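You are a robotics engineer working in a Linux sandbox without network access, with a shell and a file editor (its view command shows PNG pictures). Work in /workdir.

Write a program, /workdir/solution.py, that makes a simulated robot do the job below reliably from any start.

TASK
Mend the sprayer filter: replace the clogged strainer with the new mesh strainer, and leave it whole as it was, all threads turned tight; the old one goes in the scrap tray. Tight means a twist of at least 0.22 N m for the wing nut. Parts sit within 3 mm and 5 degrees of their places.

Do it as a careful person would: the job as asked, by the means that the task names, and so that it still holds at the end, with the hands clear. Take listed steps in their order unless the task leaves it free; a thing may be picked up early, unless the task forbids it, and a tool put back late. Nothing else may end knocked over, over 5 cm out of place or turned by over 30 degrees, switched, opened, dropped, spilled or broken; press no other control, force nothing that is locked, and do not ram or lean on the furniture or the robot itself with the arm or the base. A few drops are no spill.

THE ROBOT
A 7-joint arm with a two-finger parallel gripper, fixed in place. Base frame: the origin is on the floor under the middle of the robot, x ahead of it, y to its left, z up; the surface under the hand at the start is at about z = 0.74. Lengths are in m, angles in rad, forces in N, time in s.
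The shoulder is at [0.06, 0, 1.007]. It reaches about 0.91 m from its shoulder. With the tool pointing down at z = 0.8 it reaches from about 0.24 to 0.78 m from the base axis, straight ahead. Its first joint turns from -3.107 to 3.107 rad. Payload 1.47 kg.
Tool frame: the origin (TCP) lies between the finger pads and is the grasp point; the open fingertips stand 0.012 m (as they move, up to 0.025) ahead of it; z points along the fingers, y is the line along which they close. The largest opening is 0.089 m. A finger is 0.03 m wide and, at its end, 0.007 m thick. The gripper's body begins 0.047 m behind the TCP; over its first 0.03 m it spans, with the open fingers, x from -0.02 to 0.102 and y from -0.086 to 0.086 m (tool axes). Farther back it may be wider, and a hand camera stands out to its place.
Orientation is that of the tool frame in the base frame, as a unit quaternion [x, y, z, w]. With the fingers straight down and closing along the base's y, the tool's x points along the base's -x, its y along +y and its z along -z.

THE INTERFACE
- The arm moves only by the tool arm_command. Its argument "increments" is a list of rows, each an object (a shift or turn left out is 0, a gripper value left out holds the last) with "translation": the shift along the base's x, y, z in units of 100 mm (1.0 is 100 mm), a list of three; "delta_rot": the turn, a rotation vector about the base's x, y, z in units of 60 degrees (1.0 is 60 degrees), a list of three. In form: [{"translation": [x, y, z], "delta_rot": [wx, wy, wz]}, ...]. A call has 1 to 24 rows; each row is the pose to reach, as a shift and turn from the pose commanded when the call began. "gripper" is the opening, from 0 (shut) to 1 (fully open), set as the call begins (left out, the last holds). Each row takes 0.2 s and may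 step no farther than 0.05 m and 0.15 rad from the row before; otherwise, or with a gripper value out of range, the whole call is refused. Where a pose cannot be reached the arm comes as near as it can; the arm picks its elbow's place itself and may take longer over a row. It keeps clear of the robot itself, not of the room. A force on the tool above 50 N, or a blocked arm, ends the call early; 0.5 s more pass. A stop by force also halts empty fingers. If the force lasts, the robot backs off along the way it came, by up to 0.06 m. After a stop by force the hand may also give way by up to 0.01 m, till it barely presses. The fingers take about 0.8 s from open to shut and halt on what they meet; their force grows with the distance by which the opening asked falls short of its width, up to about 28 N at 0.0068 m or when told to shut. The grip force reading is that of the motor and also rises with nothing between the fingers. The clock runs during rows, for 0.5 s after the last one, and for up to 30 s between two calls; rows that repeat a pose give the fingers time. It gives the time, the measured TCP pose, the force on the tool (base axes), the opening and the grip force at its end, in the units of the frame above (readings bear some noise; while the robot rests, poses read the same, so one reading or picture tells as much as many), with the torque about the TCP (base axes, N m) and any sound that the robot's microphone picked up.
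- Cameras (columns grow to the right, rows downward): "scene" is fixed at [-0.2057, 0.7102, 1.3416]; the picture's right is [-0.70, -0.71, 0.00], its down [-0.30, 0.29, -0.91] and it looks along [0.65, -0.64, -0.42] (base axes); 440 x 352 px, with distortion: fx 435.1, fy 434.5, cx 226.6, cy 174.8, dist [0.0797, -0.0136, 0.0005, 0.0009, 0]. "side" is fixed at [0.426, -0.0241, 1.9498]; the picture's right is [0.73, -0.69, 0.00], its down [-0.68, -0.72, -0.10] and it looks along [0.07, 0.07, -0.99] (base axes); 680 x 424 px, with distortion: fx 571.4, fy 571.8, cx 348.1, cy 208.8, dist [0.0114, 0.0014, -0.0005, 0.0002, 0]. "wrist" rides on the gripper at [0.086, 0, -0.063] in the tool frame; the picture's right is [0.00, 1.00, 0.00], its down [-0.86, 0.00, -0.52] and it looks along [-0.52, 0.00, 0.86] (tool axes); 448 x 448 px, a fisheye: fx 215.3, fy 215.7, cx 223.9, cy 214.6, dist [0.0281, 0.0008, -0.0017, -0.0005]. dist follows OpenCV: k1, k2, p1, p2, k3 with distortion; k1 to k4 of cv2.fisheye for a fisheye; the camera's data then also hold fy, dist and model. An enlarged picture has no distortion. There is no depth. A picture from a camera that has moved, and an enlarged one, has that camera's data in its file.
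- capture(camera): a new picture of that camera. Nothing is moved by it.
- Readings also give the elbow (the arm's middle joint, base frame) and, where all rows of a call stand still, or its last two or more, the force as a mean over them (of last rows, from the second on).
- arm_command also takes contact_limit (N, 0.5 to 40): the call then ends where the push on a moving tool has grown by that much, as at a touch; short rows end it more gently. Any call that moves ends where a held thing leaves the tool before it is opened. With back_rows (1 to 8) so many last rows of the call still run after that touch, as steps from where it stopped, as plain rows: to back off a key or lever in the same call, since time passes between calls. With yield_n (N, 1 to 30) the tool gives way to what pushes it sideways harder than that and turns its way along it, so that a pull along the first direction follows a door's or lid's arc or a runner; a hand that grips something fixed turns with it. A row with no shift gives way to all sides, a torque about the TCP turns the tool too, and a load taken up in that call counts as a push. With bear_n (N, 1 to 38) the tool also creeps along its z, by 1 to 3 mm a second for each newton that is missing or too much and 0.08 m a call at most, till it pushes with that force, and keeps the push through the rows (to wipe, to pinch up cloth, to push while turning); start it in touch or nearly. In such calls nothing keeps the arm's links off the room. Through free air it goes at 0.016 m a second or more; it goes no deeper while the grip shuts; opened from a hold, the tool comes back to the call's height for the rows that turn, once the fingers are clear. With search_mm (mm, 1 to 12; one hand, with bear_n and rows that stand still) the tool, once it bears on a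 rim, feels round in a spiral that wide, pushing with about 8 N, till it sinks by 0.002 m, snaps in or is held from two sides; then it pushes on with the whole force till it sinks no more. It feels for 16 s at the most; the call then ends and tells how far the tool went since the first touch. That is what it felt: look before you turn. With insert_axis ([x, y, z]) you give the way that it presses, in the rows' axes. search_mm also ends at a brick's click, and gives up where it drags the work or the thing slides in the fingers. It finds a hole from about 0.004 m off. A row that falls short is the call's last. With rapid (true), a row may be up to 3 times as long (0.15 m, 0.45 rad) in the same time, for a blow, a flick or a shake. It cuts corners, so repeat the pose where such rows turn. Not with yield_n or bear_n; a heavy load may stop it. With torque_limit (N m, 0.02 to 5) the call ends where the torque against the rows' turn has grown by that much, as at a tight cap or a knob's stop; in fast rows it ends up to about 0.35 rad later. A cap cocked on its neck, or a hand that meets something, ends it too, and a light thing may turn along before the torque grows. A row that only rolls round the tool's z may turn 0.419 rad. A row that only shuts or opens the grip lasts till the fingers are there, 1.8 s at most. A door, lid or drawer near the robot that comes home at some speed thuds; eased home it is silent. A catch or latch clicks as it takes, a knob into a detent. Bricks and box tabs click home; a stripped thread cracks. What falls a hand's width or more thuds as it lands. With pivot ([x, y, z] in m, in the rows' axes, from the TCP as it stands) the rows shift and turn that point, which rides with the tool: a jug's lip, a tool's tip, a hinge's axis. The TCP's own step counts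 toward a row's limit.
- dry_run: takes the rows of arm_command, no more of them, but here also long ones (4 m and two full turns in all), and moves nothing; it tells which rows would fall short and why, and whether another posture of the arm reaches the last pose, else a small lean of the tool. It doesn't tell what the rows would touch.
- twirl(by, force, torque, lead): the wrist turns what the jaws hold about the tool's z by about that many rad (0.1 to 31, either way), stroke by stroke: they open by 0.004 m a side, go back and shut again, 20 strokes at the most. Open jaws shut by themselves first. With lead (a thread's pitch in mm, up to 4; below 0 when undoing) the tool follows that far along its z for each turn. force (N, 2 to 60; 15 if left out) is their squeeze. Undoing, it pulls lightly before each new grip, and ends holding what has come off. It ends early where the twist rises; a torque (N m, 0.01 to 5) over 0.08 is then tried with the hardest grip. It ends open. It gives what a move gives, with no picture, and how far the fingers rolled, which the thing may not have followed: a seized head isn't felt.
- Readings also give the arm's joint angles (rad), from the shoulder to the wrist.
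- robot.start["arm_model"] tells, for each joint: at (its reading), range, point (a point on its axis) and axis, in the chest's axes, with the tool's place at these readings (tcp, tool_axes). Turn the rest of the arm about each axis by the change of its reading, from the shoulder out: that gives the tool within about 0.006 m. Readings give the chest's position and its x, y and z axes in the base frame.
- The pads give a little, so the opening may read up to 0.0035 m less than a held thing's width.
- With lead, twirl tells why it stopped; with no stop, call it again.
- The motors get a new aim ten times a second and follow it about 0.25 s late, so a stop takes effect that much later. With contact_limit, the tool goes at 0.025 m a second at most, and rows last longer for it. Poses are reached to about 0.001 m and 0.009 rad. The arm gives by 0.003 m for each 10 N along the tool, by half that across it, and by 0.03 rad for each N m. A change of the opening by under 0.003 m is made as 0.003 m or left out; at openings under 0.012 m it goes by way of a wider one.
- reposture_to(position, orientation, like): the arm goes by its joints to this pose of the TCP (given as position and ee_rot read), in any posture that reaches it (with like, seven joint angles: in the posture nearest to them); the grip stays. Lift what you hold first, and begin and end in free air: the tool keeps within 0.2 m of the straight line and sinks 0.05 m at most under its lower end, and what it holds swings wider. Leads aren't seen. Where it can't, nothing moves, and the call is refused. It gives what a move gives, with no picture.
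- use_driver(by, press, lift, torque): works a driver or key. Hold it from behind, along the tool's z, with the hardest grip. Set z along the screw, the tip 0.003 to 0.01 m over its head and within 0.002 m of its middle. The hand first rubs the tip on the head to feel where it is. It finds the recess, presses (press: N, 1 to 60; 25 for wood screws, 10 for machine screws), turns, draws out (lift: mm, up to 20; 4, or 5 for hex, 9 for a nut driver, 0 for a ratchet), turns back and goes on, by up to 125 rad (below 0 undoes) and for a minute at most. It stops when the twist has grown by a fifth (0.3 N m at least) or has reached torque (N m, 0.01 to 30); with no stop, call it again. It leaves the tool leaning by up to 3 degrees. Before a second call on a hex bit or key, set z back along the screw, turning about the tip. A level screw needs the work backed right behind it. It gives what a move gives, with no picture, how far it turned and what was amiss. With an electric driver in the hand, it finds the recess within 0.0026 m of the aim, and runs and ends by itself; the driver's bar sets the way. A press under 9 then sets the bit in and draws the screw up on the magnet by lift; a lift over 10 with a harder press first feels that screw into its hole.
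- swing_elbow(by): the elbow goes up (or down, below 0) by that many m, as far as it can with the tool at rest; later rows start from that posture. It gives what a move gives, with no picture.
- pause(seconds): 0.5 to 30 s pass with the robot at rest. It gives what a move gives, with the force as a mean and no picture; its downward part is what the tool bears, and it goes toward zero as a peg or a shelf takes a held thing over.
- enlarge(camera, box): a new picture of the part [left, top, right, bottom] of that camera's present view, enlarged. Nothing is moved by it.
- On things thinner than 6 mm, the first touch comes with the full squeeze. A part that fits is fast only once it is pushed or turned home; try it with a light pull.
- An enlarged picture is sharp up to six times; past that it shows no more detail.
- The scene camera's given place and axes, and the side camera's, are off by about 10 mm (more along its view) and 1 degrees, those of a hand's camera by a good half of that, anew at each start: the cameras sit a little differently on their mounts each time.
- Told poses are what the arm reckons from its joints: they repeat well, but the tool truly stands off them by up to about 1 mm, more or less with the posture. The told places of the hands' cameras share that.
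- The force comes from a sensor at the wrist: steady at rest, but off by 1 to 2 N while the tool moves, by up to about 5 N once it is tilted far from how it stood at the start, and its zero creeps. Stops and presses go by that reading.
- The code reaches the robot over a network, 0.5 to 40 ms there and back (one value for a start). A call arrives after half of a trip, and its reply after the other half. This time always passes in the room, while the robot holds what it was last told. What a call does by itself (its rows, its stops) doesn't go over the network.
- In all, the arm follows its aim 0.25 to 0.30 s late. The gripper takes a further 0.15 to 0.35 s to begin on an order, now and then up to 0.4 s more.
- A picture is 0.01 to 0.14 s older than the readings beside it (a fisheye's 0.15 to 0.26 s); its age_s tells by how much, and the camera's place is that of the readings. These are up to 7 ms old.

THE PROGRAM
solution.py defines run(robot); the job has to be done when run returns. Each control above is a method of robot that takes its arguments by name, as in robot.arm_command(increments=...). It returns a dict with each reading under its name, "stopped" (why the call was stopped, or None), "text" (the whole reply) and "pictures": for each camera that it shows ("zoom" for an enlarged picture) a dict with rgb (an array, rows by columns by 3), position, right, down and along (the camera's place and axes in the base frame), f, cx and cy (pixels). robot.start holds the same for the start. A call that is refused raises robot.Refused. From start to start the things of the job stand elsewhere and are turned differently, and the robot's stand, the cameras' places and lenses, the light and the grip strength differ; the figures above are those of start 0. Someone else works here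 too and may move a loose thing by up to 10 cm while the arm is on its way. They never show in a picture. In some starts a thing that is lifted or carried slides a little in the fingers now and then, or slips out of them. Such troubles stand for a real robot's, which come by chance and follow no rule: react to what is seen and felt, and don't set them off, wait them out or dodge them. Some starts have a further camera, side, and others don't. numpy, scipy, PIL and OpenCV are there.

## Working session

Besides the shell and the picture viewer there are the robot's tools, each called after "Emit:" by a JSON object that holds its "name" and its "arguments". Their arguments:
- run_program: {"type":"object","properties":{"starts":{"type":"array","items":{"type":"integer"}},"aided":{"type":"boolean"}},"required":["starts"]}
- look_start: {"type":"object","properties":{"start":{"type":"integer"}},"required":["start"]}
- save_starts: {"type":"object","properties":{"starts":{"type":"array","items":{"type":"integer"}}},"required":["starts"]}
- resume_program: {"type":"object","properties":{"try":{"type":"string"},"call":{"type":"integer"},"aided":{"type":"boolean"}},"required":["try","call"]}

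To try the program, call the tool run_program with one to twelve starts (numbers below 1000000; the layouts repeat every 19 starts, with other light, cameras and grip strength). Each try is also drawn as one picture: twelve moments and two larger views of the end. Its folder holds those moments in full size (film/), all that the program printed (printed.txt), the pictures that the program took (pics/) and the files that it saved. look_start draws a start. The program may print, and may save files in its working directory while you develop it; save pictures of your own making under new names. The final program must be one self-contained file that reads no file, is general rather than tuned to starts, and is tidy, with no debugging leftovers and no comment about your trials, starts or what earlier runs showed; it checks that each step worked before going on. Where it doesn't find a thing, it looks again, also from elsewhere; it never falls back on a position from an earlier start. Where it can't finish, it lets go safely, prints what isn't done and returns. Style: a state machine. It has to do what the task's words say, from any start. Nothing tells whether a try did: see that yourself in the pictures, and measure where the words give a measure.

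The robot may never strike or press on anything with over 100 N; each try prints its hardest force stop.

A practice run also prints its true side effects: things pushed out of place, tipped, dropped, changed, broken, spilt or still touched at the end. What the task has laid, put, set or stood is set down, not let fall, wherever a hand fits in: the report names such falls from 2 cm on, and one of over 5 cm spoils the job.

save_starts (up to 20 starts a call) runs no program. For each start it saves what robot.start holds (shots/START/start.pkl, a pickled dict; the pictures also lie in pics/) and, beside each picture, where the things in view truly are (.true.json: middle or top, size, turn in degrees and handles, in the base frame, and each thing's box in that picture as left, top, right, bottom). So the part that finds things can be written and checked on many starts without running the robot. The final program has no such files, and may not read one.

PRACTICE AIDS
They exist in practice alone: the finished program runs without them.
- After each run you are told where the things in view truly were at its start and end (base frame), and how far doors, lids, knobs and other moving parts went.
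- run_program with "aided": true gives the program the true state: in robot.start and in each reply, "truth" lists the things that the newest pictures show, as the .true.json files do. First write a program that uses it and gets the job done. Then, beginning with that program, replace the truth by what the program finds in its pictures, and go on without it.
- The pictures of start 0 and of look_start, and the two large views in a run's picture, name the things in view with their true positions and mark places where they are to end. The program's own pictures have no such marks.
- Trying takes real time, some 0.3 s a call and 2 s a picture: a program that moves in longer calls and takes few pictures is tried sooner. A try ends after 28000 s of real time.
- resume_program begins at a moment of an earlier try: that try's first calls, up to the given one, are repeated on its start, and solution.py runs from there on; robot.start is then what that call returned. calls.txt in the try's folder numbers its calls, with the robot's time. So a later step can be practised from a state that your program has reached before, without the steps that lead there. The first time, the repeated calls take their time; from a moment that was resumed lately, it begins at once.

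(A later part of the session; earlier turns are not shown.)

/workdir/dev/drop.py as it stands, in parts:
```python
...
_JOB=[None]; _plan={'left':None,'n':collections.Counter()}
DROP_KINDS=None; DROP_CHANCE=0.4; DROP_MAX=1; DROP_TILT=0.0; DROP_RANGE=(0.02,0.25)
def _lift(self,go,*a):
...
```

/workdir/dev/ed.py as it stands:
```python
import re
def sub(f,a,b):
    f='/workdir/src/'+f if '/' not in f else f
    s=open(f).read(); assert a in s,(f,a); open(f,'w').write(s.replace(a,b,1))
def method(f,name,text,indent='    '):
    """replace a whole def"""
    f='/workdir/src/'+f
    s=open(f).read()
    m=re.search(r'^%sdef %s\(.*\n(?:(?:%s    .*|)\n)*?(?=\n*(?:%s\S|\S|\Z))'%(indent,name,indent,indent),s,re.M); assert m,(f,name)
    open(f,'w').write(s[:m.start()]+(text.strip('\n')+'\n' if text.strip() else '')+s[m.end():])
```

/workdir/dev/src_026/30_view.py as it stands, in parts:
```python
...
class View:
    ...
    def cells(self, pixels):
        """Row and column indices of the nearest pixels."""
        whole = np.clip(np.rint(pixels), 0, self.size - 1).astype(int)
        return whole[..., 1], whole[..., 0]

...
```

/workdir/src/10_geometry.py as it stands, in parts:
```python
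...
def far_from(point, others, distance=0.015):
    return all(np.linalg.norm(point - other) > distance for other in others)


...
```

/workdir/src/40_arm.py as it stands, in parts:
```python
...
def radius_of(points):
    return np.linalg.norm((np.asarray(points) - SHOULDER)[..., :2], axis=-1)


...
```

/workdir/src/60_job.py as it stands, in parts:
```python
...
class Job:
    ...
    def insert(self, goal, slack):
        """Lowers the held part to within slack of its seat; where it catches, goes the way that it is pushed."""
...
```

```bash
cd /workdir && cat src/50_bench.py src/55_scene.py
```

```text
# ---------------------------------------------------------------- room on the bench


def hand_points(opening, leaning=False):
    """Points along the edges of the whole hand in the tool frame; a leaning hand brings the wrist low too."""
    shapes = [finger_shape(round(opening, 3)), HAND_BODY, *[WRIST_JOINTS] * leaning]
    return np.vstack([points for shape in shapes for points in (shape.corners, shape.points[::2])])


def disc(radius):
    return cv2.getStructuringElement(cv2.MORPH_ELLIPSE, (2 * radius + 1, 2 * radius + 1))


class Bench:
    """A map of the table: where it is bare, and how high whatever else stands on it may reach."""

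    CELL, COUNT = 6 * MM, 220
    MARGINS = (0, 1, 2, 3, 4, 6, 8)
    OVERHANG, HEADROOM = 0.07, 0.125

    def __init__(self, centre, views, known):
        """Carves away the space through which the table shows; the known (shape, pose) are left out."""
        self.level = centre[2]
        self.origin = centre[:2] - self.CELL * self.COUNT / 2
        steps = np.arange(self.COUNT) * self.CELL
        self.spots = self.origin + np.stack(np.meshgrid(steps, steps, indexing="ij"), axis=-1)
        heights = self.level + np.arange(0, 0.29, 0.012)
        filled = np.ones((len(heights), self.COUNT, self.COUNT), bool)
        sightings = np.zeros((self.COUNT, self.COUNT), int)
        for view in views:
            free = self.free_depth(view, known)
            sightings += self.seen_through(view, free, np.dstack([self.spots, np.full(sightings.shape, self.level)]))
            layers, rows, columns = np.nonzero(filled)
            points = np.column_stack([self.spots[rows, columns], heights[layers]])
            filled[layers, rows, columns] = ~self.seen_through(view, free, points)
        labels, _ = ndimage.label(ndimage.binary_opening(sightings >= 2, iterations=2))
        self.bare = labels == np.bincount(labels[labels > 0]).argmax()
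        self.top = cv2.fillConvexPoly(np.zeros(self.bare.shape, np.uint8),
                                      cv2.convexHull(cv2.findNonZero(self.bare.astype(np.uint8))), 1) > 0
        self.inland = ndimage.distance_transform_edt(self.top) * self.CELL
        grounded = ndimage.binary_opening(filled[0] & (self.inland > 0.03))
        beside = ndimage.distance_transform_edt(~grounded) * self.CELL < self.OVERHANG
        standing = ndimage.binary_opening(filled.any(axis=0) & beside)
        tops = (filled * heights[:, None, None]).max(axis=0) + 0.012
        self.fixed = np.where(standing, tops, np.where(self.bare, 0, self.level + 0.01)).astype(np.float32)

    @staticmethod
    def free_depth(view, known):
        depth = np.where(ndimage.binary_opening(view.colours["wood"], np.ones((3, 3))), np.inf, 0)
        for shape, pose in known:
            far = np.linalg.norm(pose(shape.corners) - view.camera.p, axis=1).max() + 0.015
            patch = view.silhouette(shape, pose, 4) & view.unobstructed
            depth[patch] = np.maximum(depth[patch], far)
        return depth

    @staticmethod
    def seen_through(view, free, points):
        pixels = view.project(points)
        return view.inside(pixels) & (np.linalg.norm(points - view.camera.p, axis=-1) < free[view.cells(pixels)])

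    def cells(self, points):
        whole = np.clip(np.rint((np.asarray(points)[..., :2] - self.origin) / self.CELL), 0, self.COUNT - 1).astype(int)
        return whole[..., 0], whole[..., 1]

    def relief(self, things):
        """The heights of everything with the given (shape, pose) added, spread by each of the margins."""
        heights = self.fixed.copy()
        for shape, pose in things:
            for solid in shape.solids:
                corners = pose(solid.corners)
                outline = cv2.convexHull(np.column_stack(self.cells(corners)[::-1]).astype(np.int32))
                heights = np.maximum(heights, cv2.fillConvexPoly(np.zeros_like(heights), outline, corners[:, 2].max()))
        return np.array([cv2.dilate(heights, disc(margin)) for margin in self.MARGINS])

    def clearance(self, relief, points):
        """How far the nearest of each set of points keeps from the relief; below zero if it dips in."""
        rows, columns = self.cells(points)
        gaps = points[..., 2] - relief[:, rows, columns]
        margins = np.reshape(self.MARGINS, (-1, *[1] * rows.ndim)) * self.CELL
        return np.minimum(gaps, margins).max(axis=0).min(axis=-1)

    def route(self, relief, start, goal, points):
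        """Tool poses from start to goal that lift the given points (tool frame) over everything between."""
        way = [start, *arc(start, goal)]
        floor = np.maximum(relief[3], self.level)
        rises = [max(0, (floor[self.cells(tool(points))] - tool(points)[:, 2]).max() + 0.018) for tool in way]
        cruise = max(tool.p[2] + rise for tool, rise in zip(way, rises))
        if np.linalg.norm((goal.p - start.p)[:2]) > 0.03:
            cruise = max(cruise, self.level + self.HEADROOM - (points @ goal.R[2]).min())
        lifted = [tool.shifted(UP * (cruise - tool.p[2])) for tool in way]
        for number, tool in enumerate(way):
            while lifted[number].p[2] > tool.p[2] and not in_reach(lifted[number], spare=0.004):
                lifted[number] = lifted[number].shifted(-0.004 * UP)
        poses = line(start, lifted[0])
        for tool in [lifted[0], *lifted[1:], lifted[-1]]:
            poses += line(poses[-1], tool, 0.045)
        return poses + line(poses[-1], goal)
# ---------------------------------------------------------------- what is where

TABLE = 0.74
CLEAR_OF_STUDS = STUD_TOP + 0.02
SLANT = 0.87
HEADINGS = np.arange(12) * math.pi / 6


class Surprise(Exception):
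    """Something is not where it was thought to be."""


class Stuck(Exception):
    """A step cannot be done."""


class Thing:
    """Something loose. pose is its last known place, None while it is carried; home is its middle at the start."""

    def __init__(self, kind):
        self.kind, self.pose, self.home = kind, None, None
        self.seated = self.lost = self.examined = False

    @property
    def middle(self):
        return self.pose(self.kind.middle)

    @property
    def corners(self):
        return self.pose(self.kind.shape.corners)


class Part(Thing):
    """A part of the filter: seat is its place in the filter's frame, mouth the height where it begins to go on."""

    def __init__(self, kind, seat, mouth, x=0, seated=True):
        super().__init__(kind)
        self.seat, self.mouth, self.seated = Pose([x * MM, 0, seat * MM]), mouth * MM, seated
        self.storey = self.seat.p[2] + kind.height

    @property
    def upright(self):
        return self.pose.tilt < 0.6

    def hover(self, tool):
        """The pose behind a tool pose at which the fingertips just clear the part."""
        return tool @ Pose(UP * (tool.inverse()(self.corners)[:, 2].min() - 0.045))

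    def astride(self, point, depth, heading, pitch):
        """The tool pose with the pads on both sides of a point, reaching so deep under it if they can."""
        tip, heights = fingertip(self.kind.side.width), self.corners[:, 2]
        tool = tool_pose(point, heading, pitch) @ Pose([0.007 * pitch, 0, 0.009 - tip])
        lowest = max(point[2] - depth, heights.max() - 0.043, heights.min() + 2 * MM)
        return tool.shifted(UP * (lowest - tool([[-0.015, 0, tip], [0.015, 0, tip]])[:, 2].min()))

    def top_grasps(self):
        period = math.pi if self.seated else self.kind.period or math.pi / 8
        return [Grasp(self, self.pose @ Pose(UP * self.kind.top.along, about_z(angle) @ FINGERS_DOWN), self.kind.top)
                for angle in np.arange(0, 2 * math.pi - 1e-6, period)]

    def side_grasps(self, pitch):
        """Grasps across a part that lies or is on its head. A pitched tool points toward its foot."""
        kind, grip = self.kind, self.kind.side
        stations = np.linspace(0.2, 0.8, 5) * kind.height if kind.height > 0.05 and not pitch else [grip.along]
        grasps = []
        for pose in [self.pose, *[self.pose @ kind.reversal] * kind.reversible]:
            heading = pose.yaw if kind is CLAMP_BAR else math.atan2(-pose.R[1, 2], -pose.R[0, 2])
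            headings = HEADINGS if pose.tilt > 2.8 else [heading] if pitch else [heading, heading + math.pi]
            grasps += [Grasp(self, self.astride(point, grip.depth, heading, pitch), grip)
                       for point in pose(np.outer(stations, UP)) for heading in headings]
        return grasps

    def slanted_grasps(self):
        """The grasps from which a lying part can be turned toward upright."""
        return [] if self.kind is CLAMP_BAR else self.side_grasps(SLANT)

    def rough_grasps(self):
        """Grasps from all sides, also leaning and off the part's middle."""
        grasps = []
        for heading in self.side_grasps(0)[0].tool.yaw + np.arange(24) * math.pi / 12:
            ahead = about_z(heading)[:, 0]
            points = self.middle + np.outer([0, -0.25, 0.25], ahead * np.ptp(self.corners @ ahead))
            grasps += [Grasp(self, self.astride(point, 0.013, heading, pitch))
                       for point in points for pitch in (0, -0.45, 0.45, SLANT)]
        return [grasp for grasp in grasps if grasp.span < FULL_OPENING - 8 * MM]


class Grasp:
    """A way to take a part. One without a grip is rough: it only serves to get it out of a tight or far place."""

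    def __init__(self, part, tool, grip=None):
        self.part, self.tool, self.grip = part, tool, grip
        self.hover = part.hover(tool)
        self.span = 2 * np.abs(tool.inverse()(part.corners)[:, 1]).max()
        self.opening = min(self.span + 0.014, FULL_OPENING)
        self.off_middle = np.linalg.norm((tool(PADS) - part.middle)[:2])
        self.square = grip is part.kind.top and part.pose.tilt < 0.001

    @property
    def in_reach(self):
        return in_reach(self.tool) and in_reach(self.hover.shifted(0.06 * UP * (lean_of(self.tool) > 0.3)), 0)

    def took(self, width):
        """Whether fingers that shut to this width have the part between them."""
        if self.grip is None:
            return 0.3 * self.span < width < self.span + 4 * MM
        return abs(width - self.grip.width) < (2.5 if self.square else 4) * MM

    def hold(self):
        """The part's pose in the tool frame once the fingers have shut on it."""
        kind, hold = self.part.kind, self.tool.inverse() @ self.part.pose
        if kind.reversible and hold.R[2, 2] > 0:
            hold = hold @ kind.reversal
        return hold.shifted(hold(kind.middle) * [0, -1, 0])


def stance_for(kind, hold, width):
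    """The tool's rotation that brings a held part as near to upright as the table lets the hand."""
    hand = np.vstack([hand_points(width, True), hand_points(width + 0.014)])
    corners = hold(kind.shape.corners)
    tilts = [*np.linspace(0, kind.steady, 4), *np.add.outer(kind.tilts[1:], [0, 0.15, 0.3]).flat]
    stances = [righting(FINGERS_DOWN @ hold.R[:, 2], tilt) @ FINGERS_DOWN for tilt in tilts]
    stances = [stance for stance in stances if lean_of(Pose(R=stance)) < 1.06]
    return max(stances, key=lambda stance: min((hand @ stance[2]).min() - (corners @ stance[2]).min(), 1.2 * MM))


class Scene:
    """The places of the filter, the tray and the parts, and the choice of grips and spots among them.

    survey holds pictures of the table as it was at the start, and balked the tool poses at or from which
    the hand met something unforeseen.
    """

    def __init__(self):
        self.base = self.bench = None
        self.tray = Thing(SCRAP_TRAY)
        self.nuts = [Part(WING_NUT, 166, 182.5, x) for x in (-STUD, STUD)]
        self.stack = [*self.nuts, Part(CLAMP_BAR, 154, 182.5), Part(FILTER_HOUSING, 46, 54),
                      Part(STRAINER_STOPPER, 122, 130)]
        self.old, self.new = Part(CLOGGED_STRAINER, 54, 101), Part(MESH_STRAINER, 54, 101, seated=False)
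        self.assembly = [self.new, *self.stack[::-1]]
        self.loose = [*self.stack, self.old, self.new, self.tray]
        self.survey, self.balked = [], []

    @property
    def level(self):
        return self.base.p[2]

    def place_filter(self, base):
        """Takes the filter's pose with its x axis to the right of the way from the shoulder."""
        across = azimuth(base.p) - math.pi / 2
        self.base = Pose(base.p, about_z(across + wrap(base.yaw - across, math.pi)))
        for part in self.loose:
            if part.seated:
                part.pose = self.base @ part.seat

    def shapes(self, without=None, tray=TRAY_WALLS):
        """The (shape, pose) of all that has a known place."""
        known = [thing for thing in self.loose if thing.pose and not thing.lost and thing is not without]
        return [(BARE_FILTER, self.base), *((tray if thing is self.tray else thing.kind.shape, thing.pose)
                                            for thing in known)]

    def on_filter(self, part):
        return bool((np.abs(self.base.inverse()(part.middle)[:2]) < [0.07, 0.04]).all())

    def stud_near(self, point):
        return self.base([math.copysign(STUD * MM, self.base.inverse()(point)[0]), 0, 0])

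    def on_stud(self, part):
        offset = part.pose.p - self.stud_near(part.pose.p)
        return part in self.nuts and np.linalg.norm(offset[:2]) < 5 * MM and 0.1 < offset[2] < STUD_TOP - 2 * MM

    @property
    def scrapped(self):
        if not self.old.pose or self.old.lost:
            return False
        inside = self.tray.pose.inverse()(self.old.middle)
        return bool((np.abs(inside) < [0.075, 0.055, 0.05]).all())

    # ---- finding things again

    def shows(self, thing, views):
        """Whether the pictures bear out a thing's place, or at least cannot tell against it."""
        covers = self.shapes(without=thing)
        hidden = share_in_sight(thing.kind.shape, thing.pose, views, covers) < 0.5
        return hidden or refine(thing.kind, thing.pose, views, covers=covers).quality > FAINT

    def free_seats(self, thing):
        """The seats for a thing's kind on which no other is known to be."""
        parts = [part for part in (*self.stack, self.old, self.new) if part.kind is thing.kind]
        twins = [part.pose.p for part in parts if part is not thing and part.pose and not part.lost]
        return [seat for seat in (self.base @ part.seat for part in parts) if far_from(seat.p, twins, 0.02)]

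    def vacant(self, thing, point):
        """Whether a point is over the table and neither in nor at anything else."""
        others = [] if thing is self.tray else self.shapes(without=thing)
        twins = [pose(thing.kind.middle) for shape, pose in others if shape is thing.kind.shape]
        outside = all(shape.distance(pose.inverse()([point]))[0] > 0 for shape, pose in others)
        return outside and far_from(point, twins) and self.bench.top[self.bench.cells(point)]

    def possible(self, thing, pose):
        """Whether a thing can be at a pose: on its way onto a seat, or else clear of all the others."""
        offsets = [pose.p - seat.p for seat in self.free_seats(thing) if pose.tilt < 0.3]
        if thing is self.tray or any(np.linalg.norm(off[:2]) < 8 * MM and off[2] > -5 * MM for off in offsets):
            return True
        own = thing.kind.shape, pose
        depths = [max(Shape.sinks_into(*own, *other), Shape.sinks_into(*other, *own)) for other in self.shapes(thing)]
        return self.vacant(thing, pose(thing.kind.middle)) and max(depths) < 7 * MM

    def mirage(self, thing, fit):
        """Whether a fit shows nearly as well in the survey's pictures, though the thing was elsewhere then."""
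        homes = [other.home for other in self.loose if other.kind is thing.kind]
        strayed = far_from(fit.pose(thing.kind.middle), homes, 0.03)
        return strayed and refine(thing.kind, fit.pose, self.survey).quality > 0.7 * fit.quality

    def locate(self, thing, views, within, refuted=()):
        """The best fit of a thing near its last place: on the table, on something, or on its way onto its seat."""
        kind, covers = thing.kind, self.shapes(without=thing)
        tops = self.bench.relief(covers)[3]

        def credible(fit):
            return (fit.quality > FAINT and far_from(fit.pose(kind.middle), refuted)
                    and self.possible(thing, fit.pose) and not self.mirage(thing, fit))

        def remoteness(level, point):
            cell, share = self.bench.cells(point), around(thing.middle, within)(point)
            borne = max(tops[cell], self.level) > level - 0.025
            usable = borne and far_from(point, refuted) and self.vacant(thing, point)
            return share - self.bench.bare[cell] * (share < 1) if usable else 1

        fits = []
        for seat in self.free_seats(thing):
            steps = np.array([-3, 0, 3]) * MM
            shifts = grid(steps, steps, np.arange(0, thing.mouth - thing.seat.p[2] + 0.012, 3 * MM))
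            poses = likeliest(kind.shape, spins(kind, seat, 1.6), views, shifts, 2)
            fits += filter(credible, (refine(kind, pose, views, loose=True, covers=covers) for pose in poses))
        for level in self.level + np.array([0, 0.042, 0.16]):
            fits.append(search(kind, views, level, functools.partial(remoteness, level), credible, covers))
            if any(fit and fit.quality > SURE for fit in fits):
                break
        return best_of(fits)

    def place(self, thing, pose):
        """Takes a fitted pose, made exact where the thing is on its seat or plainly rests on the table."""
        tilt = thing.kind.nearest_tilt(pose)
        resting = thing.kind.settled(pose, tilt, self.level)
        if thing.seated:
            shift = (self.base @ thing.seat).p - pose.p
            slack = 0.012 if thing in self.nuts else 3 * MM
            thing.seated = np.linalg.norm(shift[:2]) < 4 * MM and abs(shift[2]) < slack
        if thing.seated and thing not in self.nuts:
            thing.pose = self.base @ thing.seat
        else:
            thing.pose = resting if thing is self.tray or not apart(pose, resting, 3 * MM, 0.07) else pose
        thing.lost = False

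    # ---- choosing grips and spots

    def route(self, start, goal, points):
        return self.bench.route(self.bench.relief(self.shapes()), start, goal, points)

    def room(self, relief, grasp):
        """How much room the open hand has at a grasp and behind it; less where it has met something before."""
        points = hand_points(grasp.opening, lean_of(grasp.tool) > 0.3)
        room = self.bench.clearance(relief, np.vstack([grasp.tool(points), grasp.hover(points)]))
        return min(room, 0.024) - 0.02 * sum(not apart(grasp.hover, other, 5 * MM, 0.2) for other in self.balked)

    def roomy(self, relief, grasps, room):
        """The grasps that are in reach and have at least so much room."""
        return [grasp for grasp in grasps if grasp.in_reach and self.room(relief, grasp) >= room]

    def grasp(self, part, to_stand):
        """The best grasp of a part; a lying one is taken aslant if it is to stand and can be."""
        relief = self.bench.relief([] if part.seated else self.shapes(without=part))

        def merit(grasp):
            askew = part.upright and abs(wrap(grasp.tool.yaw - part.pose.yaw, math.pi)) > 0.1
            room = self.room(relief, grasp)
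            if grasp.grip is None:
                return min(room, 0.008) - 0.3 * grasp.off_middle - 0.004 * lean_of(grasp.tool) - 0.1 * grasp.span
            return room - 0.002 * abs(swing_of(grasp.tool)) - 0.008 * askew - 0.15 * grasp.off_middle

        if part.upright:
            grasps = self.roomy(relief, part.top_grasps(), -1 if part.seated else 0)
        else:
            grasps = self.roomy(relief, part.slanted_grasps() if to_stand else [], 0.005)
            grasps = grasps or self.roomy(relief, part.side_grasps(0), 0)
        grasps = grasps or self.roomy(relief, part.rough_grasps(), -0.03)
        if not grasps:
            raise Stuck(f"the hand cannot get at the {part.kind.name}")
        return max(grasps, key=merit)

    def landings(self, relief, kind, hold, width, stances, spots, costs):
        """Tool poses in reach that put a held part on one of the spots, the best first."""
        for other in self.balked:
            costs = costs + 0.5 * np.maximum(0.06 - np.linalg.norm((spots - other.p)[:, :2], axis=1), 0)
        options = []
        for stance in stances:
            lean = lean_of(Pose(R=stance))
            points = np.vstack([hand_points(width + 0.022, lean > 0.3), hold(kind.shape.points[::6])])
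            for heading in HEADINGS:
                tool = kind.resting(about_z(heading) @ stance @ hold.R, 0) @ hold.inverse()
                room = self.bench.clearance(relief, spots[:, None] + tool(points))
                swings = wrap(tool.yaw - np.arctan2(*(spots - SHOULDER).T[1::-1]))
                merits = np.minimum(room, 0.036) - costs - 0.002 * np.abs(swings) - 0.2 * lean
                options += [(merit, tool, spot) for merit, spot in zip(merits, spots)]
        options.sort(key=lambda option: -option[0])
        tools = (tool.shifted(spot) for _, tool, spot in options)
        return (tool for tool in tools if in_reach(tool) and in_reach(tool.shifted(0.06 * UP), 0))

    def parking(self, part, hold, width):
        """Where to put a part on the bare table: near the filter, off the edges and away from the other parts.

        One that cannot be stood up from this hold is laid where the hand can come at it aslant.
        """
        bench, kind = self.bench, part.kind
        spots = np.dstack([bench.spots, np.full(bench.bare.shape, self.level)])[::3, ::3]
        inland, distances = bench.inland[::3, ::3], np.linalg.norm(spots - self.base.p, axis=2)
        chosen = bench.bare[::3, ::3] & (inland > 0.05) & (np.abs(radius_of(spots) - 0.47) < 0.17) & (distances < 0.42)
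        spots, costs = spots[chosen], (0.04 * distances + 0.1 * np.maximum(0.15 - inland, 0))[chosen]
        for other in [*self.stack, self.new]:
            if other.pose and not other.seated:
                gaps = np.linalg.norm((spots - other.middle)[:, :2], axis=1) - kind.size / 2
                costs += 0.4 * np.maximum((0.075 if other is self.new else 0.05) - gaps, 0)
        relief = bench.relief(self.shapes(tray=TRAY))
        laid = copy.copy(part)
        for tool in self.landings(relief, kind, hold, width, [stance_for(kind, hold, width)], spots, costs):
            laid.pose = tool @ hold
            stands = laid.pose.tilt < kind.steady + 0.1 or kind is CLAMP_BAR
            handy = stands or self.roomy(relief, laid.slanted_grasps(), 0.016)
            if handy and in_reach(tool.shifted(Bench.HEADROOM * UP), 0):
                return tool
        return None

    def scrapping(self, hold, width):
        """Where to put the old strainer in the tray: in its middle, or as near to that as the arm reaches."""
        inner = grid(range(-54, 55, 9), range(-32, 33, 8), [4]) * MM
        costs = 0.2 * np.linalg.norm(inner[:, :2], axis=1)
        kind = self.old.kind
        held = Pose(R=FINGERS_DOWN @ hold.R)
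        level = righting(held.R[:, 2], kind.nearest_tilt(held)) @ FINGERS_DOWN
        stances = [about_y(-lean) @ level for lean in (0, 0.06, 0.12, 0.18)]
        relief = self.bench.relief(self.shapes())
        return next(self.landings(relief, kind, hold, width, stances, self.tray.pose(inner), costs), None)
```

```bash
cd /workdir && sed -n 1,300p src/60_job.py
```

```text
# ---------------------------------------------------------------- the job

PITCH = 1.25 * MM
THREAD_TOP = 173.5 * MM
TIGHT = 0.38
NUT_OPENING = 0.05
NUT_HOLD = Pose(UP * WING_NUT.top.along, FINGERS_DOWN)
SURVEY_VIEWS = [(0.36, 0, 1.2, 2.7), (0.45, 0.6, 1.2, 2.2), (0.58, 0.45, 1.12, 0.9),
                (0.5, 0, 1.2, 0), (0.58, -0.45, 1.12, -0.9), (0.45, -0.6, 1.2, -2.2)]
CALIBRATION_VIEWS = [(0.04, -0.7), (0.04, 2.3), (-0.04, 3.8), (-0.04, 0.8)]
MOUNT_FREEDOM = [0.006] * 3 + [0.01] * 3
LOOKING_HEIGHT = 0.31

State = enum.Enum("State", "SURVEY CALIBRATE MAP CHOOSE UNSCREW PICK PARK SCRAP FIT RUN_DOWN TIGHTEN "
                           "RECOVER SEEK INSPECT GIVE_UP LEAVE DONE")


class Job:
    """The state machine. Each state is the method of its name, and returns the next state.

    part is the part in work and errand the state that it is bound for. While it is carried, hold is its
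    pose in the tool frame, and square tells that it sits there truly enough to be fitted.
    """

    def __init__(self, robot):
        self.arm = Arm(robot)
        self.scene = Scene()
        self.part = self.errand = self.hold = None
        self.square = self.tight = False
        self.reason = None
        self.tries = collections.Counter()

    def run(self):
        state = State.SURVEY
        while state is not State.DONE:
            try:
                state = getattr(self, state.name.lower())()
            except (Slipped, Surprise, Stuck, self.arm.robot.Refused) as trouble:
                state = self.after(state, trouble)

    def after(self, state, trouble):
        """The state that deals with a trouble met in another."""
        if self.reason:
            return State.LEAVE if state is State.GIVE_UP else State.DONE
        if isinstance(trouble, (Slipped, Surprise)):
            return State.RECOVER if isinstance(trouble, Slipped) else State.SEEK
        self.reason = str(trouble)
        return State.GIVE_UP

    def attempt(self, step, limit):
        """Counts a try at a step with the present part."""
        self.tries[step, self.part] += 1
        if self.tries[step, self.part] > limit:
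            raise Stuck(f"could not {step} the {self.part.kind.name}")

    # ---- getting to know the bench

    def survey(self):
        """Finds the filter and takes pictures of the table from all round it."""
        arm = self.arm
        under = np.array([*arm.pose.p[:2], TABLE])
        view = arm.view(arm.lens)
        arm.calibration.wood = table_colour(view, under)
        fit = search(FILTER, [view], TABLE, around(under, 1.5))
        arm.unwind(tool_pose(at_polar(0.4, azimuth(under), 1.2), azimuth(under)))
        for angle in (0, 0.7, -0.7, 1.4, -1.4):
            if fit is None:
                arm.follow(arc(arm.aim, tool_pose(at_polar(0.4, angle, 1.2), angle + 2.7)))
                fit = search(FILTER, [arm.photo()], TABLE, around(under, 1.5))
        if fit is None:
            raise Stuck("the filter is nowhere to be seen")
        views = self.scene.survey = self.tour(azimuth(fit.pose.p))
        fit = fit_shape(CLOSED_FILTER, fit.pose, views, [0.01, 0.01, 0, 0, 0, 0.03], (12, 8, 5, 3), MOUNT_FREEDOM)
        arm.calibration.mount = fit.mount
        self.scene.place_filter(fit.pose)
        return State.CALIBRATE

    def tour(self, angle):
        views = []
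        for radius, aside, z, swing in SURVEY_VIEWS:
            self.travel(tool_pose(at_polar(radius, angle + aside, z), angle + aside + swing))
            views.append(self.arm.photo())
        return views

    def calibrate(self):
        """Fits the filter's pose and the camera's mount together, and feels the filter's height."""
        arm, scene = self.arm, self.scene
        base = scene.base
        arm.follow(arc(arm.aim, tool_pose(base([0, 0, 0.33]), base.yaw - 0.7)))
        views = list(scene.survey)
        for x, heading in CALIBRATION_VIEWS:
            arm.follow(arc(arm.aim, tool_pose(base([x, 0, 0.295]), base.yaw + heading)))
            views.append(arm.close_up(base(CLOSED_FILTER.corners), 1.05))
        freedom = [0.004, 0.004, 0.002, 0, 0, 0.02]
        fit = fit_shape(CLOSED_FILTER, base, views, freedom, (16, 8, 5, 3), MOUNT_FREEDOM)
        arm.calibration.mount = fit.mount
        arm.follow(arc(arm.aim, tool_pose(fit.pose([0, 0, 0.27]), fit.pose.yaw)))
        gap = self.touch(fit.pose(UP * BAR_TOP), fit.pose.yaw)
        arm.shift(0.04 * UP)
        if abs(gap) > 6 * MM:
            raise Stuck("the filter's top is not where it shows")
        freedom[2] = 0
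        base = fit.pose.shifted(gap * UP)
        fit = fit_shape(CLOSED_FILTER, base, views, freedom, (6, 4, 3), MOUNT_FREEDOM)
        arm.calibration.mount = fit.mount
        scene.place_filter(fit.pose)
        return State.MAP

    def map(self):
        """Finds the new strainer and the tray, and maps what else stands on the table."""
        scene = self.scene
        remoteness = around(scene.base.p, 1.0)
        for thing in (scene.new, scene.tray):
            fit = search(thing.kind, scene.survey, scene.level, remoteness)
            for aside in (0.5, -0.5):
                if fit is None:
                    self.arm.move(Pose([*self.arm.aim.p[:2], 1.12], self.arm.aim.R))
                    fit = search(thing.kind, self.tour(azimuth(scene.base.p) + aside), scene.level, remoteness)
            if fit is None:
                raise Stuck(f"the {thing.kind.name} is nowhere to be seen")
            thing.pose = fit.pose
        for thing in scene.loose:
            thing.home = thing.middle
        scene.bench = Bench(scene.base.p, scene.survey, scene.shapes(tray=TRAY))
        return State.CHOOSE

    # ---- choosing the next errand

    def choose(self):
        """Goes on with the part in hand, or else takes the next one; what sits over that comes off first."""
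        scene = self.scene
        if any(thing.lost for thing in scene.loose):
            return State.SEEK
        if self.hold:
            return State.PARK if self.errand is State.FIT and not self.square else self.errand
        wanted = next((part for part in scene.assembly if not part.seated), None) if scene.scrapped else scene.old
        if wanted is None:
            return State.INSPECT if self.tight else State.TIGHTEN
        buried = wanted is not scene.old or scene.on_filter(wanted)
        over = [part for part in scene.stack if buried and part.storey > wanted.storey and scene.on_filter(part)]
        self.part = over[0] if over else wanted
        self.errand = State.PARK if over else State.SCRAP if wanted is scene.old else State.FIT
        return State.UNSCREW if scene.on_stud(self.part) else State.PICK

    # ---- moves and looks that several states share

    def travel(self, goal, opening=None):
        """Goes to a tool pose over everything on the way, opening the fingers meanwhile; low down it feels its way."""
        arm, scene = self.arm, self.scene
        if scene.bench is None:
            arm.follow(arc(arm.aim, goal))
            return
        widest = max(arm.width, opening or 0)
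        leaning = max(lean_of(arm.aim), lean_of(goal)) > 0.3
        points = np.vstack([hand_points(0), hand_points(widest / 2), hand_points(widest, leaning)])
        if self.hold:
            points = np.vstack([points, self.hold(self.part.kind.shape.points[::6])])
        way = scene.route(arm.aim, goal, points)
        high = [tool(points)[:, 2].min() > scene.level + Bench.HEADROOM - 0.01 for tool in way]
        cut = max((number + 1 for number in np.flatnonzero(high)), default=0)
        options = {} if opening is None else {"gripper": opening / FULL_OPENING}
        if not (arm.follow(way[:cut], **options) and arm.follow(way[cut:], contact_limit=8, **options)):
            self.balk(goal)

    def balk(self, pose):
        """Lifts the hand off something unforeseen, and shuns the pose that led to it."""
        self.scene.balked.append(pose)
        self.arm.shift(0.04 * UP, 0.01)
        raise Surprise

    def overhead(self, point, swing):
        """The tool pose for looking down on a point."""
        position = at_polar(np.clip(radius_of(point), 0.3, 0.6), azimuth(point), self.scene.level + LOOKING_HEIGHT)
        return tool_pose(position, azimuth(point) + swing)

    def look_round(self, point, look):
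        """Pictures of a place from three sides."""
        views = []
        for swing in np.copysign(2.1, swing_of(self.arm.aim)) * np.array([1, 0, -1]):
            self.travel(self.overhead(point, swing))
            views.append(look())
        return views

    def touch(self, point, heading):
        """Brings the shut fingers down on a point from above; tells how much higher they met something."""
        arm = self.arm
        if arm.width > 2 * MM:
            arm.grip(0)
        goal = tool_pose(point + UP * fingertip(0), heading)
        if arm.move(goal.shifted(0.008 * UP), 0.005, contact_limit=4):
            arm.move(goal.shifted(-0.008 * UP), 0.002, contact_limit=3)
        return arm.pose.p[2] - goal.p[2]

    def press_home(self, part, heading):
        """Feels the top of a part that was just fitted, pressing ever harder while it stands high."""
        top = part.pose(UP * part.kind.height)
        gap = self.touch(top, heading)
        for depth in (5 * MM, 8 * MM, 11 * MM):
            if 0.8 * MM < gap < 7 * MM:
                self.arm.shift(-(gap + depth) * UP, 0.002)
                self.arm.shift((gap + depth + 0.005) * UP)
                gap = self.touch(top, heading)
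        self.arm.shift(0.03 * UP)
        return abs(gap) < 1.6 * MM

    def sight(self, thing):
        """Takes a close look at a thing where it should be, and corrects its place."""
        kind, covers = thing.kind, self.scene.shapes(without=thing)
        view = self.arm.close_up(thing.corners, 1.5)
        pose = aligned(kind, thing.pose, view, 1.6)
        fit, free = (refine(kind, pose, [view], 3 * MM, loose, covers) for loose in (False, True))
        if self.scene.on_stud(thing) or (free.quality > fit.quality + 0.1 and thing is not self.scene.tray):
            fit = free
        examined, thing.examined = thing.examined, False
        if fit.quality > SEEN:
            self.scene.place(thing, fit.pose)
        elif not examined:
            thing.lost = True
            raise Surprise

    def check_hold(self):
        """Looks at how the part sits in the fingers; tells whether it has shifted there."""
        kind, arm = self.part.kind, self.arm
        slid = self.hold.shifted(0.012 * UP)
        view = arm.close_up(arm.pose(np.vstack([self.hold(kind.shape.corners), slid(kind.shape.corners)])), 1.4)
        fit = in_hand(kind, self.hold, view.seen_from(arm.pose))
        shift = fit.pose(self.hold.inverse()(PADS)) - PADS
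        swing = angle_between(fit.pose.R[:, 2], self.hold.R[:, 2])
        shifted = fit.quality > SEEN and (np.linalg.norm(shift) > 4 * MM or swing > 0.09)
        if shifted:
            self.hold, self.square = fit.pose, False
        elif kind is WING_NUT:
            self.hold = Pose(self.hold.p, self.hold.R @ about_z((self.hold.inverse() @ fit.pose).yaw))
        return shifted

    def let_go(self, pose, seated):
        """Opens the fingers and draws them clear of the part, which stays at the pose."""
        part, arm = self.part, self.arm
        arm.grip(arm.width + 0.014)
        part.pose, part.seated, self.hold = pose, seated, None
        arm.move(part.hover(arm.aim), 0.012)

    def set_down(self, goal, level):
        """Lowers the held part to a tool pose, at which it should meet a level top, and lets it go there.

        If the top keeps coming at another height, it is the hold that is amiss: then the part is let go all
        the same, and looked for afterwards.
        """
        arm, part, kind = self.arm, self.part, self.part.kind
        self.travel(goal.shifted(0.045 * UP))
        if self.check_hold():
            return
        if arm.move(goal.shifted(0.006 * UP), 0.005, contact_limit=4):
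            arm.move(goal.shifted(-0.015 * UP), 0.0015, contact_limit=2.5)
        amiss = abs(arm.pose.p[2] - goal.p[2]) > 6 * MM
        self.tries["land"] = self.tries["land"] + 1 if amiss else 0
        if 0 < self.tries["land"] < 3:
            self.balk(goal)
        pose = arm.pose @ self.hold
        self.let_go(kind.settled(pose, 0 if pose.tilt < kind.steady + 0.1 else kind.nearest_tilt(pose), level), False)
        part.lost = amiss

    # ---- carrying parts

    def pick(self):
        """Looks at the part, takes it and lifts it."""
        arm, scene, part = self.arm, self.scene, self.part
        to_stand = self.errand is not State.SCRAP
        self.attempt("pick up", 16)
        grasp = scene.grasp(part, to_stand)
        self.travel(grasp.hover, grasp.opening)
        self.sight(part)
        grasp = scene.grasp(part, to_stand)
        if apart(arm.aim, grasp.hover, 0.01, 0.3) or abs(arm.width - grasp.opening) > 3 * MM:
            self.travel(grasp.hover, grasp.opening)
        arm.settle(grasp.hover)
        arm.move(grasp.tool, 0.004, contact_limit=5)
        missed = grasp.tool.inverse()(arm.pose.p) * [1, 0, 1]
        if missed[2] > (-3 if grasp.grip else -6) * MM:
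            arm.grip(0)
            if grasp.took(arm.width):
                return self.lift(grasp.hold().shifted(-missed), grasp.square)
            arm.grip(grasp.opening)
        arm.move(grasp.hover, 0.012)
        scene.balked.append(grasp.hover)
        part.lost = True
        return State.SEEK

    def lift(self, hold, square):
        """Lifts the gripped part off the table, or clear of the studs."""
        arm, scene, part = self.arm, self.scene, self.part
        rise = scene.level + CLEAR_OF_STUDS - part.corners[:, 2].min() if scene.on_filter(part) else 0.02
        self.hold, self.square, arm.load = hold, square, arm.width
        part.pose, part.seated = None, False
        arm.shift(rise * UP, 0.01)
        self.check_hold()
        return State.CHOOSE

    def park(self):
        """Puts the held part on the table, upright if the hold allows."""
```

```bash
cd /workdir && sed -n 300,600p src/60_job.py; cat dev/log.py; cat dev/ev.sh
```

```text
        """Puts the held part on the table, upright if the hold allows."""
        self.attempt("put down", 12)
        goal = self.scene.parking(self.part, self.hold, self.arm.width)
        if goal is None:
            raise Stuck(f"there is no room for the {self.part.kind.name}")
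        self.set_down(goal, self.scene.level)
        return State.CHOOSE

    def scrap(self):
        """Looks at the tray and puts the old strainer in."""
        scene = self.scene
        self.attempt("scrap", 8)
        self.travel(self.overhead(scene.tray.middle, 0))
        self.sight(scene.tray)
        goal = scene.scrapping(self.hold, self.arm.width)
        if goal is None:
            raise Stuck("the tray is out of reach")
        self.set_down(goal, scene.level + 4 * MM)
        return State.CHOOSE

    def fit(self):
        """Puts the held part on the filter, and feels that it is home."""
        arm, scene, part = self.arm, self.scene, self.part
        self.attempt("fit", 6)
        is_nut = part in scene.nuts
        seat = scene.base @ part.seat
        heading = scene.base.yaw + math.pi * (is_nut or math.cos(self.hold.yaw) < 0)
        seat = seat @ Pose(R=about_z(heading - (seat @ self.hold.inverse()).yaw))
        if is_nut:
            seat = seat.shifted(UP * (THREAD_TOP - part.seat.p[2]))
        goal = seat @ self.hold.inverse()
        foot = seat.p[2] - scene.level
        clear, mouth = (goal.shifted(UP * (height - foot)) for height in (CLEAR_OF_STUDS, part.mouth + 4 * MM))
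        self.travel(clear)
        if self.check_hold():
            return State.CHOOSE
        arm.settle(clear.shifted(-0.012 * UP))
        if arm.move(mouth, 0.005, contact_limit=5):
            arm.settle(mouth)
        if not self.insert(goal, 2 * MM if is_nut else 5.8 * MM):
            arm.move(Pose([*arm.aim.p[:2], clear.p[2]], arm.aim.R), 0.01)
            self.square = False
        elif is_nut:
            return State.RUN_DOWN
        else:
            self.let_go(seat, seated=True)
            part.seated = self.press_home(part, heading)
            part.lost = not part.seated
        return State.CHOOSE

    def insert(self, goal, slack):
        """Lowers the held part to within slack of its seat; where it catches, goes the way that it is pushed."""
        arm = self.arm
        arm.rest()
        free, aside = arm.force, np.zeros(3)
        for count in range(16):
            arm.move(goal.shifted(aside - 4 * MM * UP), 0.002, contact_limit=3)
            height = arm.pose.p[2]
            if height < goal.p[2] + 1.5 * MM:
                return True
            arm.shift(-2.5 * MM * UP)
            arm.rest()
            push = (arm.force - free) * [1, 1, 0]
            if arm.pose.p[2] < height - 1.2 * MM:
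                aside += push / 6000
                continue
            if height < goal.p[2] + slack:
                arm.shift(2 * MM * UP)
                return True
            spiral = about_z(2.4 * count) @ [0.8 * MM * math.sqrt(count + 1), 0, 0]
            aside = aside + 0.9 * MM * unit(push) if np.linalg.norm(push) > 1.5 else spiral
            arm.move(Pose([*arm.aim.p[:2], height + 3 * MM], arm.aim.R))
            arm.move(Pose([*(goal.p + aside)[:2], height + 3 * MM], goal.R))
        return False

    # ---- the wing nuts

    def nut_grasp(self, nut, way):
        """The tool pose along a nut's wings that leaves the wrist room to turn it that way (1 undoes)."""
        stud = self.scene.stud_near(nut.pose.p)
        swing = wrap(way * (nut.pose.yaw - azimuth(stud)) + math.pi / 2 - 0.45, math.pi) - math.pi / 2 + 0.45
        return tool_pose([*stud[:2], nut.pose.p[2] + WING_NUT.top.along], azimuth(stud) + way * swing)

    def reach_nut(self, nut, way):
        """Looks at a nut on its stud and brings the open fingers round it."""
        self.travel(nut.hover(self.nut_grasp(nut, way)), NUT_OPENING)
        self.sight(nut)
        grasp = self.nut_grasp(nut, way)
        self.arm.follow(arc(self.arm.aim, nut.hover(grasp)))
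        self.arm.move(grasp, 0.004, contact_limit=5)

    def leave_nut(self, nut):
        self.arm.grip(NUT_OPENING)
        self.arm.move(nut.hover(self.arm.aim))

    def grip_nut(self, nut, way):
        """Rolls the open fingers back along the nut's wings and shuts them."""
        arm = self.arm
        grasp = self.nut_grasp(nut, way)
        angle = swing_of(grasp) - swing_of(arm.aim)
        if abs(angle) > 0.05:
            arm.roll(angle)
        arm.settle(grasp)
        arm.grip(0)
        if abs(arm.width - WING_NUT.top.width) > 3 * MM:
            self.leave_nut(nut)
            nut.lost = True
            raise Surprise

    def turn_nut(self, nut, angle, **options):
        """Turns the gripped nut along its thread, anticlockwise above zero."""
        before = swing_of(self.arm.pose)
        done = self.arm.roll(angle, angle * PITCH / (2 * math.pi), **options)
        turned = swing_of(self.arm.pose) - before
        nut.pose = Pose(nut.pose.p + UP * turned * PITCH / (2 * math.pi), about_z(self.arm.pose.yaw))
        return done

    def comes_off(self):
        """Whether the gripped nut follows a light pull."""
        arm = self.arm
        height = arm.pose.p[2]
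        arm.shift(4 * MM * UP)
        if arm.pose.p[2] > height + 2.6 * MM:
            return True
        arm.shift(-4 * MM * UP)
        return False

    def unscrew(self):
        """Undoes the nut by half turns till it comes off."""
        arm, nut = self.arm, self.part
        self.attempt("undo", 5)
        self.tight = False
        for stroke in range(24):
            if stroke < 2:
                self.reach_nut(nut, 1)
            self.grip_nut(nut, 1)
            self.turn_nut(nut, math.pi / 2 - swing_of(arm.aim))
            if nut.pose.p[2] > self.scene.level + THREAD_TOP - 2 * MM and self.comes_off():
                return self.lift(NUT_HOLD, True)
            arm.grip(NUT_OPENING)
        return State.UNSCREW

    def run_down(self):
        """Screws the nut that was just put on down to a little over its seat, and tries that it has taken."""
        arm, nut = self.arm, self.part
        nut.pose = Pose(self.scene.base(nut.seat.p * [1, 1, 0] + UP * THREAD_TOP), about_z(arm.pose.yaw))
        nut.seated, self.hold, arm.load = True, None, None
        for stroke in range(11):
            if stroke:
                arm.grip(NUT_OPENING)
                self.grip_nut(nut, -1)
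            self.turn_nut(nut, -math.pi / 2 - swing_of(arm.aim), torque_limit=0.25)
            if stroke == 3 and self.comes_off():
                return self.lift(NUT_HOLD, False)
        self.leave_nut(nut)
        return State.CHOOSE

    def tighten(self):
        """Turns the nuts by turns, so that the bar stays level, till both hold the twist down on the bar."""
        scene = self.scene
        self.part, held = scene.nuts[0], 0
        self.attempt("tighten", 5)
        for nut in scene.nuts * 16:
            held = held + 1 if self.tighten_nut(nut) else 0
            if held == 3:
                break
        for nut in scene.nuts:
            nut.seated = nut.pose.p[2] < scene.level + BAR_TOP + 3 * MM
        self.tight = held == 3
        return State.CHOOSE

    def tighten_nut(self, nut):
        """One stroke of half a turn at most; tells whether it ended at the full twist."""
        arm = self.arm
        self.reach_nut(nut, -1)
        arm.rest()
        idle = arm.torque[2]
        self.grip_nut(nut, -1)
        twist = 0.0
        if not self.turn_nut(nut, max(-math.pi, -1.6 - swing_of(arm.aim)), step=0.14, torque_limit=0.1):
            while twist < TIGHT and swing_of(arm.aim) > -2.7:
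                self.turn_nut(nut, -0.07 if twist < 0.28 else -0.04)
                twist = arm.torque[2] - idle
        self.leave_nut(nut)
        return twist >= TIGHT

    # ---- troubles

    def recover(self):
        """After a slip: goes on if the fingers still hold the part, or else counts it as lost."""
        arm, part = self.arm, self.part
        arm.grip(0)
        if arm.width > 2.5 * MM:
            arm.load, self.square = arm.width, False
            self.check_hold()
        else:
            part.pose, part.lost, self.hold = arm.pose @ self.hold, True, None
        return State.CHOOSE

    def seek(self):
        """Looks from all sides for what is lost, and for anything else round there that has moved."""
        arm, scene = self.arm, self.scene
        self.tries["seek"] += 1
        if self.tries["seek"] > 24:
            raise Stuck("things keep turning up out of place")
        lost = next((thing for thing in scene.loose if thing.lost), None)
        centre = lost.middle if lost else arm.pose.p
        if arm.flipped:
            arm.unwind(self.overhead(arm.pose.p, 0).shifted(0.07 * UP))
        views = self.look_round(centre, arm.photo)
        if lost:
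            self.find(lost, views)
        for thing in scene.loose:
            near = thing.pose and np.linalg.norm((thing.middle - centre)[:2]) < 0.3
            if near and thing is not lost and not thing.lost and not scene.shows(thing, views):
                fit = scene.locate(thing, views, 0.2)
                if not (fit and self.confirm(thing, fit.pose)) and thing.seated:
                    thing.lost = not self.confirm(thing, thing.pose)
        return State.CHOOSE

    def find(self, thing, views):
        """Makes sure of a lost thing's place: by the pictures at hand, else by tours of the whole table."""
        scene = self.scene
        for within, point in ((0.45, None), (1.5, scene.base.p), (1.5, thing.middle)):
            views, refuted = views if point is None else self.tour(azimuth(point)), []
            while len(refuted) < 3 and (fit := scene.locate(thing, views, within, refuted)):
                if self.confirm(thing, fit.pose):
                    return
                refuted.append(fit.pose(thing.kind.middle))
        raise Stuck(f"the {thing.kind.name} is nowhere to be seen")

    def confirm(self, thing, pose):
        """Takes close-ups of a place; if the thing is there, notes how it rests."""
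        kind, scene = thing.kind, self.scene
        close_up = functools.partial(self.arm.close_up, pose(kind.shape.corners), 1.8)
        fit = examine(kind, pose, self.look_round(pose(kind.middle), close_up), scene.shapes(without=thing))
        thing.examined = fit.quality > SEEN and scene.possible(thing, fit.pose)
        if thing.examined:
            scene.place(thing, fit.pose)
        return thing.examined

    # ---- the ends

    def inspect(self):
        """Sees that the old strainer is still in the tray, and leaves the hand high over it."""
        scene = self.scene
        self.travel(self.overhead(scene.tray.middle, 0))
        self.sight(scene.tray)
        self.sight(scene.old)
        if not scene.scrapped:
            return State.CHOOSE
        print("The filter is mended.")
        return State.DONE

    def give_up(self):
        """Tells what is left undone, and puts down what is held."""
        scene = self.scene
        undone = [] if scene.scrapped else ["the clogged strainer is not in the tray"]
        undone += [f"the {part.kind.name} is not in its place" for part in scene.assembly if not part.seated]
        undone += [] if self.tight else ["the wing nuts are not tightened"]
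        print(f"Not done, because {self.reason}: {'; '.join(undone) or 'the last look is missing'}.")
        for _ in range(3):
            goal = self.hold and scene.parking(self.part, self.hold, self.arm.width)
            if goal:
                self.set_down(goal, scene.level)
        return State.LEAVE

    def leave(self):
        """Lets go, only once what is still held bears on something, and lifts the hand."""
        arm = self.arm
        arm.load = None
        if self.hold:
            arm.shift((self.scene.level - arm.aim.p[2]) * UP, 0.005, contact_limit=4)
        arm.grip(arm.width + 0.014)
        arm.shift(max(TABLE + LOOKING_HEIGHT - arm.aim.p[2], 0) * UP)
        return State.DONE


def run(robot):
    Job(robot).run()
import time
np.set_printoptions(precision=1,suppress=True,linewidth=200)
def _P(P):
    return "(%.1f %.1f %.1f y%.1f t%.1f)"%(*(P.p*1000),math.degrees(P.yaw),math.degrees(P.tilt if P.tilt<2.6 else math.pi-P.tilt))
class _Spy:
    def __init__(s,r): s.r=r; s.start=r.start; s.Refused=r.Refused; s.n=0; s.truth=None
    def __getattr__(s,name):
        def f(**kw):
            o=getattr(s.r,name)(**kw); s.n+=1
            if o.get('truth'): s.truth=o['truth']
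            if name in('capture','enlarge'): print('   #%d %s'%(s.n,name)); return o
            if 'position' in o:
                P=Pose(o['position'],Rotation.from_quat(o['ee_rot']).as_matrix())
                ex={k:(round(v,3) if isinstance(v,float) else v) for k,v in kw.items() if k not in('increments','position','orientation','like')}
                odd=[k for k in o if k.startswith('out of') or 'sound' in k or 'hear' in k]
                print('   #%d t%.0f %s%s %s'%(s.n,o['t'],name[:5],len(kw.get('increments',[])) or '',_P(P)),'F',np.array(o.get('mean force',o['force'])),'Tz',o['torque'][2],np.array(o['joint angles'])[2:] if lean_of(P)>0.3 else '','w%.1f'%(o['grip_width']*1000),ex or '',(o['stopped'] or '')[:150],[(k,o[k]) for k in odd] or '')
            return o
        return f
_fit=fit_shape
def fit_shape(shape,pose,views,freedom,*a,**k):
    f=_fit(shape,pose,views,freedom,*a,**k)
    if shape is CLOSED_FILTER and len(views)>1: print('  FILTER',_P(f.pose),'sup %.2f'%f.support,'mount',f.mount.p*1000,np.degrees(Rotation.from_matrix(f.mount.R).as_rotvec()))
    return f
_SPY=[None]
def _truth(name):
    key={'wing nut':'nut','clamp bar':'bar','stopper':'stopper','housing':'housing','scrap tray':'tray'}.get(name,name)
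    return [(np.array(t.get('centre',t.get('top')))*1000,t.get('yaw'),t.get('tilt')) for t in (_SPY[0].truth or []) if key in t['name']]
def _F(k,f): return f and '%s mid %s q %.2f sup %.2f'%(_P(f.pose),f.pose(k.middle)*1000,f.quality,f.support)
_examine=examine
def examine(kind,*a,**k):
    t=time.time(); f=_examine(kind,*a,**k); print('  EXAMINE',kind.name,_F(kind,f),'TRUE',_truth(kind.name),'%.0fs'%(time.time()-t)); return f
_in_hand=in_hand
def in_hand(kind,hold,view):
    f=_in_hand(kind,hold,view)
    print('  HOLD',kind.name,'d',(f.pose(hold.inverse()(PADS))-PADS)*1000,'rot',np.degrees(Rotation.from_matrix(f.pose.R@hold.R.T).as_rotvec()),'q %.2f'%f.quality); return f
def _wrap(cls,name,show):
    old=getattr(cls,name)
    def new(self,*a,**k): return show(self,lambda:old(self,*a,**k),*a,**k)
    setattr(cls,name,new)
def _state(n):
    def show(self,go):
        if n!='CHOOSE': print('STATE',n,self.part.kind.name if self.part else '','#%d'%self.arm.robot.n)
        return go()
    return show
for _s in State:
    if _s is not State.DONE: _wrap(Job,_s.name.lower(),_state(_s.name))
_refine=refine; _last=[]
def refine(*a,**k):
    _last.append(_refine(*a,**k)); return _last[-1]
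def _sight(self,go,part):
    b=part.pose; _last.clear()
    try: go()
    finally: print('  SIGHT',part.kind.name,'seated' if part.seated else 'loose',_P(part.pose),'d(tool)',(_last[0].pose.p-b.p)@self.arm.pose.R*1000,'q %.2f %.2f'%(_last[0].quality,_last[1].quality),'LOST'*bool(part.lost))
_wrap(Job,'sight',_sight)
def _locate(self,go,thing,*a):
    t=time.time(); f=go(); print('  LOCATE',thing.kind.name,'lost'*bool(thing.lost),_F(thing.kind,f),'TRUE',_truth(thing.kind.name),'%.0fs'%(time.time()-t)); return f
_wrap(Scene,'locate',_locate)
_rf=_refine
def _mirage(self,go,thing,fit):
    r=go()
    if r or fit.quality>0.5: print('  mirage' ,r,thing.kind.name,fit.pose(thing.kind.middle)*1000,'%.2f %.2f'%(fit.quality,_last[-1].quality if _last else -1))
    return r
_wrap(Scene,'mirage',_mirage)
def _after(self,go,state,trouble):
    print('  TROUBLE',state.name,type(trouble).__name__,trouble,self.part and self.part.kind.name,'#%d'%self.arm.robot.n); return go()
_wrap(Job,'after',_after)
def _grasp(self,go,part,to_stand):
    t=go()
    if not t.square: print('  GRASP',part.kind.name,'ROUGH'*(t.grip is None),_P(t.tool),'span %.0f off %.0f room %.0f'%(t.span*1000,t.off_middle*1000,1000*self.room(self.bench.relief(self.shapes(without=part)),t)))
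    return t
_wrap(Scene,'grasp',_grasp)
def _hold(self,go):
    r=go()
    if r: print('  SHIFTED',self.part.kind.name,'#%d'%self.arm.robot.n)
    return r
_wrap(Job,'check_hold',_hold)
def _touch(self,go,point,*a,**k):
    r=go(); print('  TOUCH %.1f'%(r*1000)); return r
_wrap(Job,'touch',_touch)
def _map(self,go):
    r=go(); b=self.scene.bench; H=b.relief(self.scene.shapes())[0]
    im=cv2.applyColorMap(np.clip((H-0.74)/0.3*255,0,255).astype(np.uint8),cv2.COLORMAP_JET); im[H==0]=130
    cv2.imwrite('map.png',cv2.resize(im[::-1,::-1],None,fx=2,fy=2,interpolation=cv2.INTER_NEAREST)); return r
_wrap(Job,'map',_map)
import builtins,traceback
_LOG=open('log.txt','w')
def print(*a,**k):
    builtins.print(*a,file=_LOG,flush=True)
    if str(a[0]).startswith(('Not done','The filter')): builtins.print(*a)
def run(robot):
    _SPY[0]=_Spy(robot); Job(_SPY[0]).run()
#!/bin/bash
# events of runs
for d in "$@"; do echo "== $d"; grep -h "TROUBLE\|ROUGH\|SHIFTED\|LOCATE\|EXAMINE\|LOST\|DROP\|Not done\|The filter\|Error" /workdir/runs/$d/log.txt | sed 's/array//g; s/  */ /g; s/\[ /[/g' | cut -c1-${W:-170}; grep -A8 Traceback /workdir/runs/$d/printed.txt | tail -4; done
```

```bash
cd /workdir && python3 - <<'E'
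import sys; sys.path.insert(0,'dev')
from ed import *
sub('src/55_scene.py','''        """Whether a point is over the table and neither in nor at anything else."""''','''        """Whether a point is over the part of the table that the hand gets to, and neither in nor at anything else."""''')
sub('src/55_scene.py','''        return outside and far_from(point, twins) and self.bench.top[self.bench.cells(point)]''','''        return outside and far_from(point, twins) and self.bench.top[self.bench.cells(point)] and radius_of(point) < 0.8''')
E
sed -i 's/DROP_CHANCE=0.4/DROP_CHANCE=0.25/; s/DROP_RANGE=(0.02,0.25)/DROP_RANGE=(0.01,0.2)/' dev/drop.py
dev/build.sh src/*.py dev/log.py dev/drop.py; awk 'length>120{print FILENAME": "FNR}' src/*.py
```

```text
2088 solution.py
```

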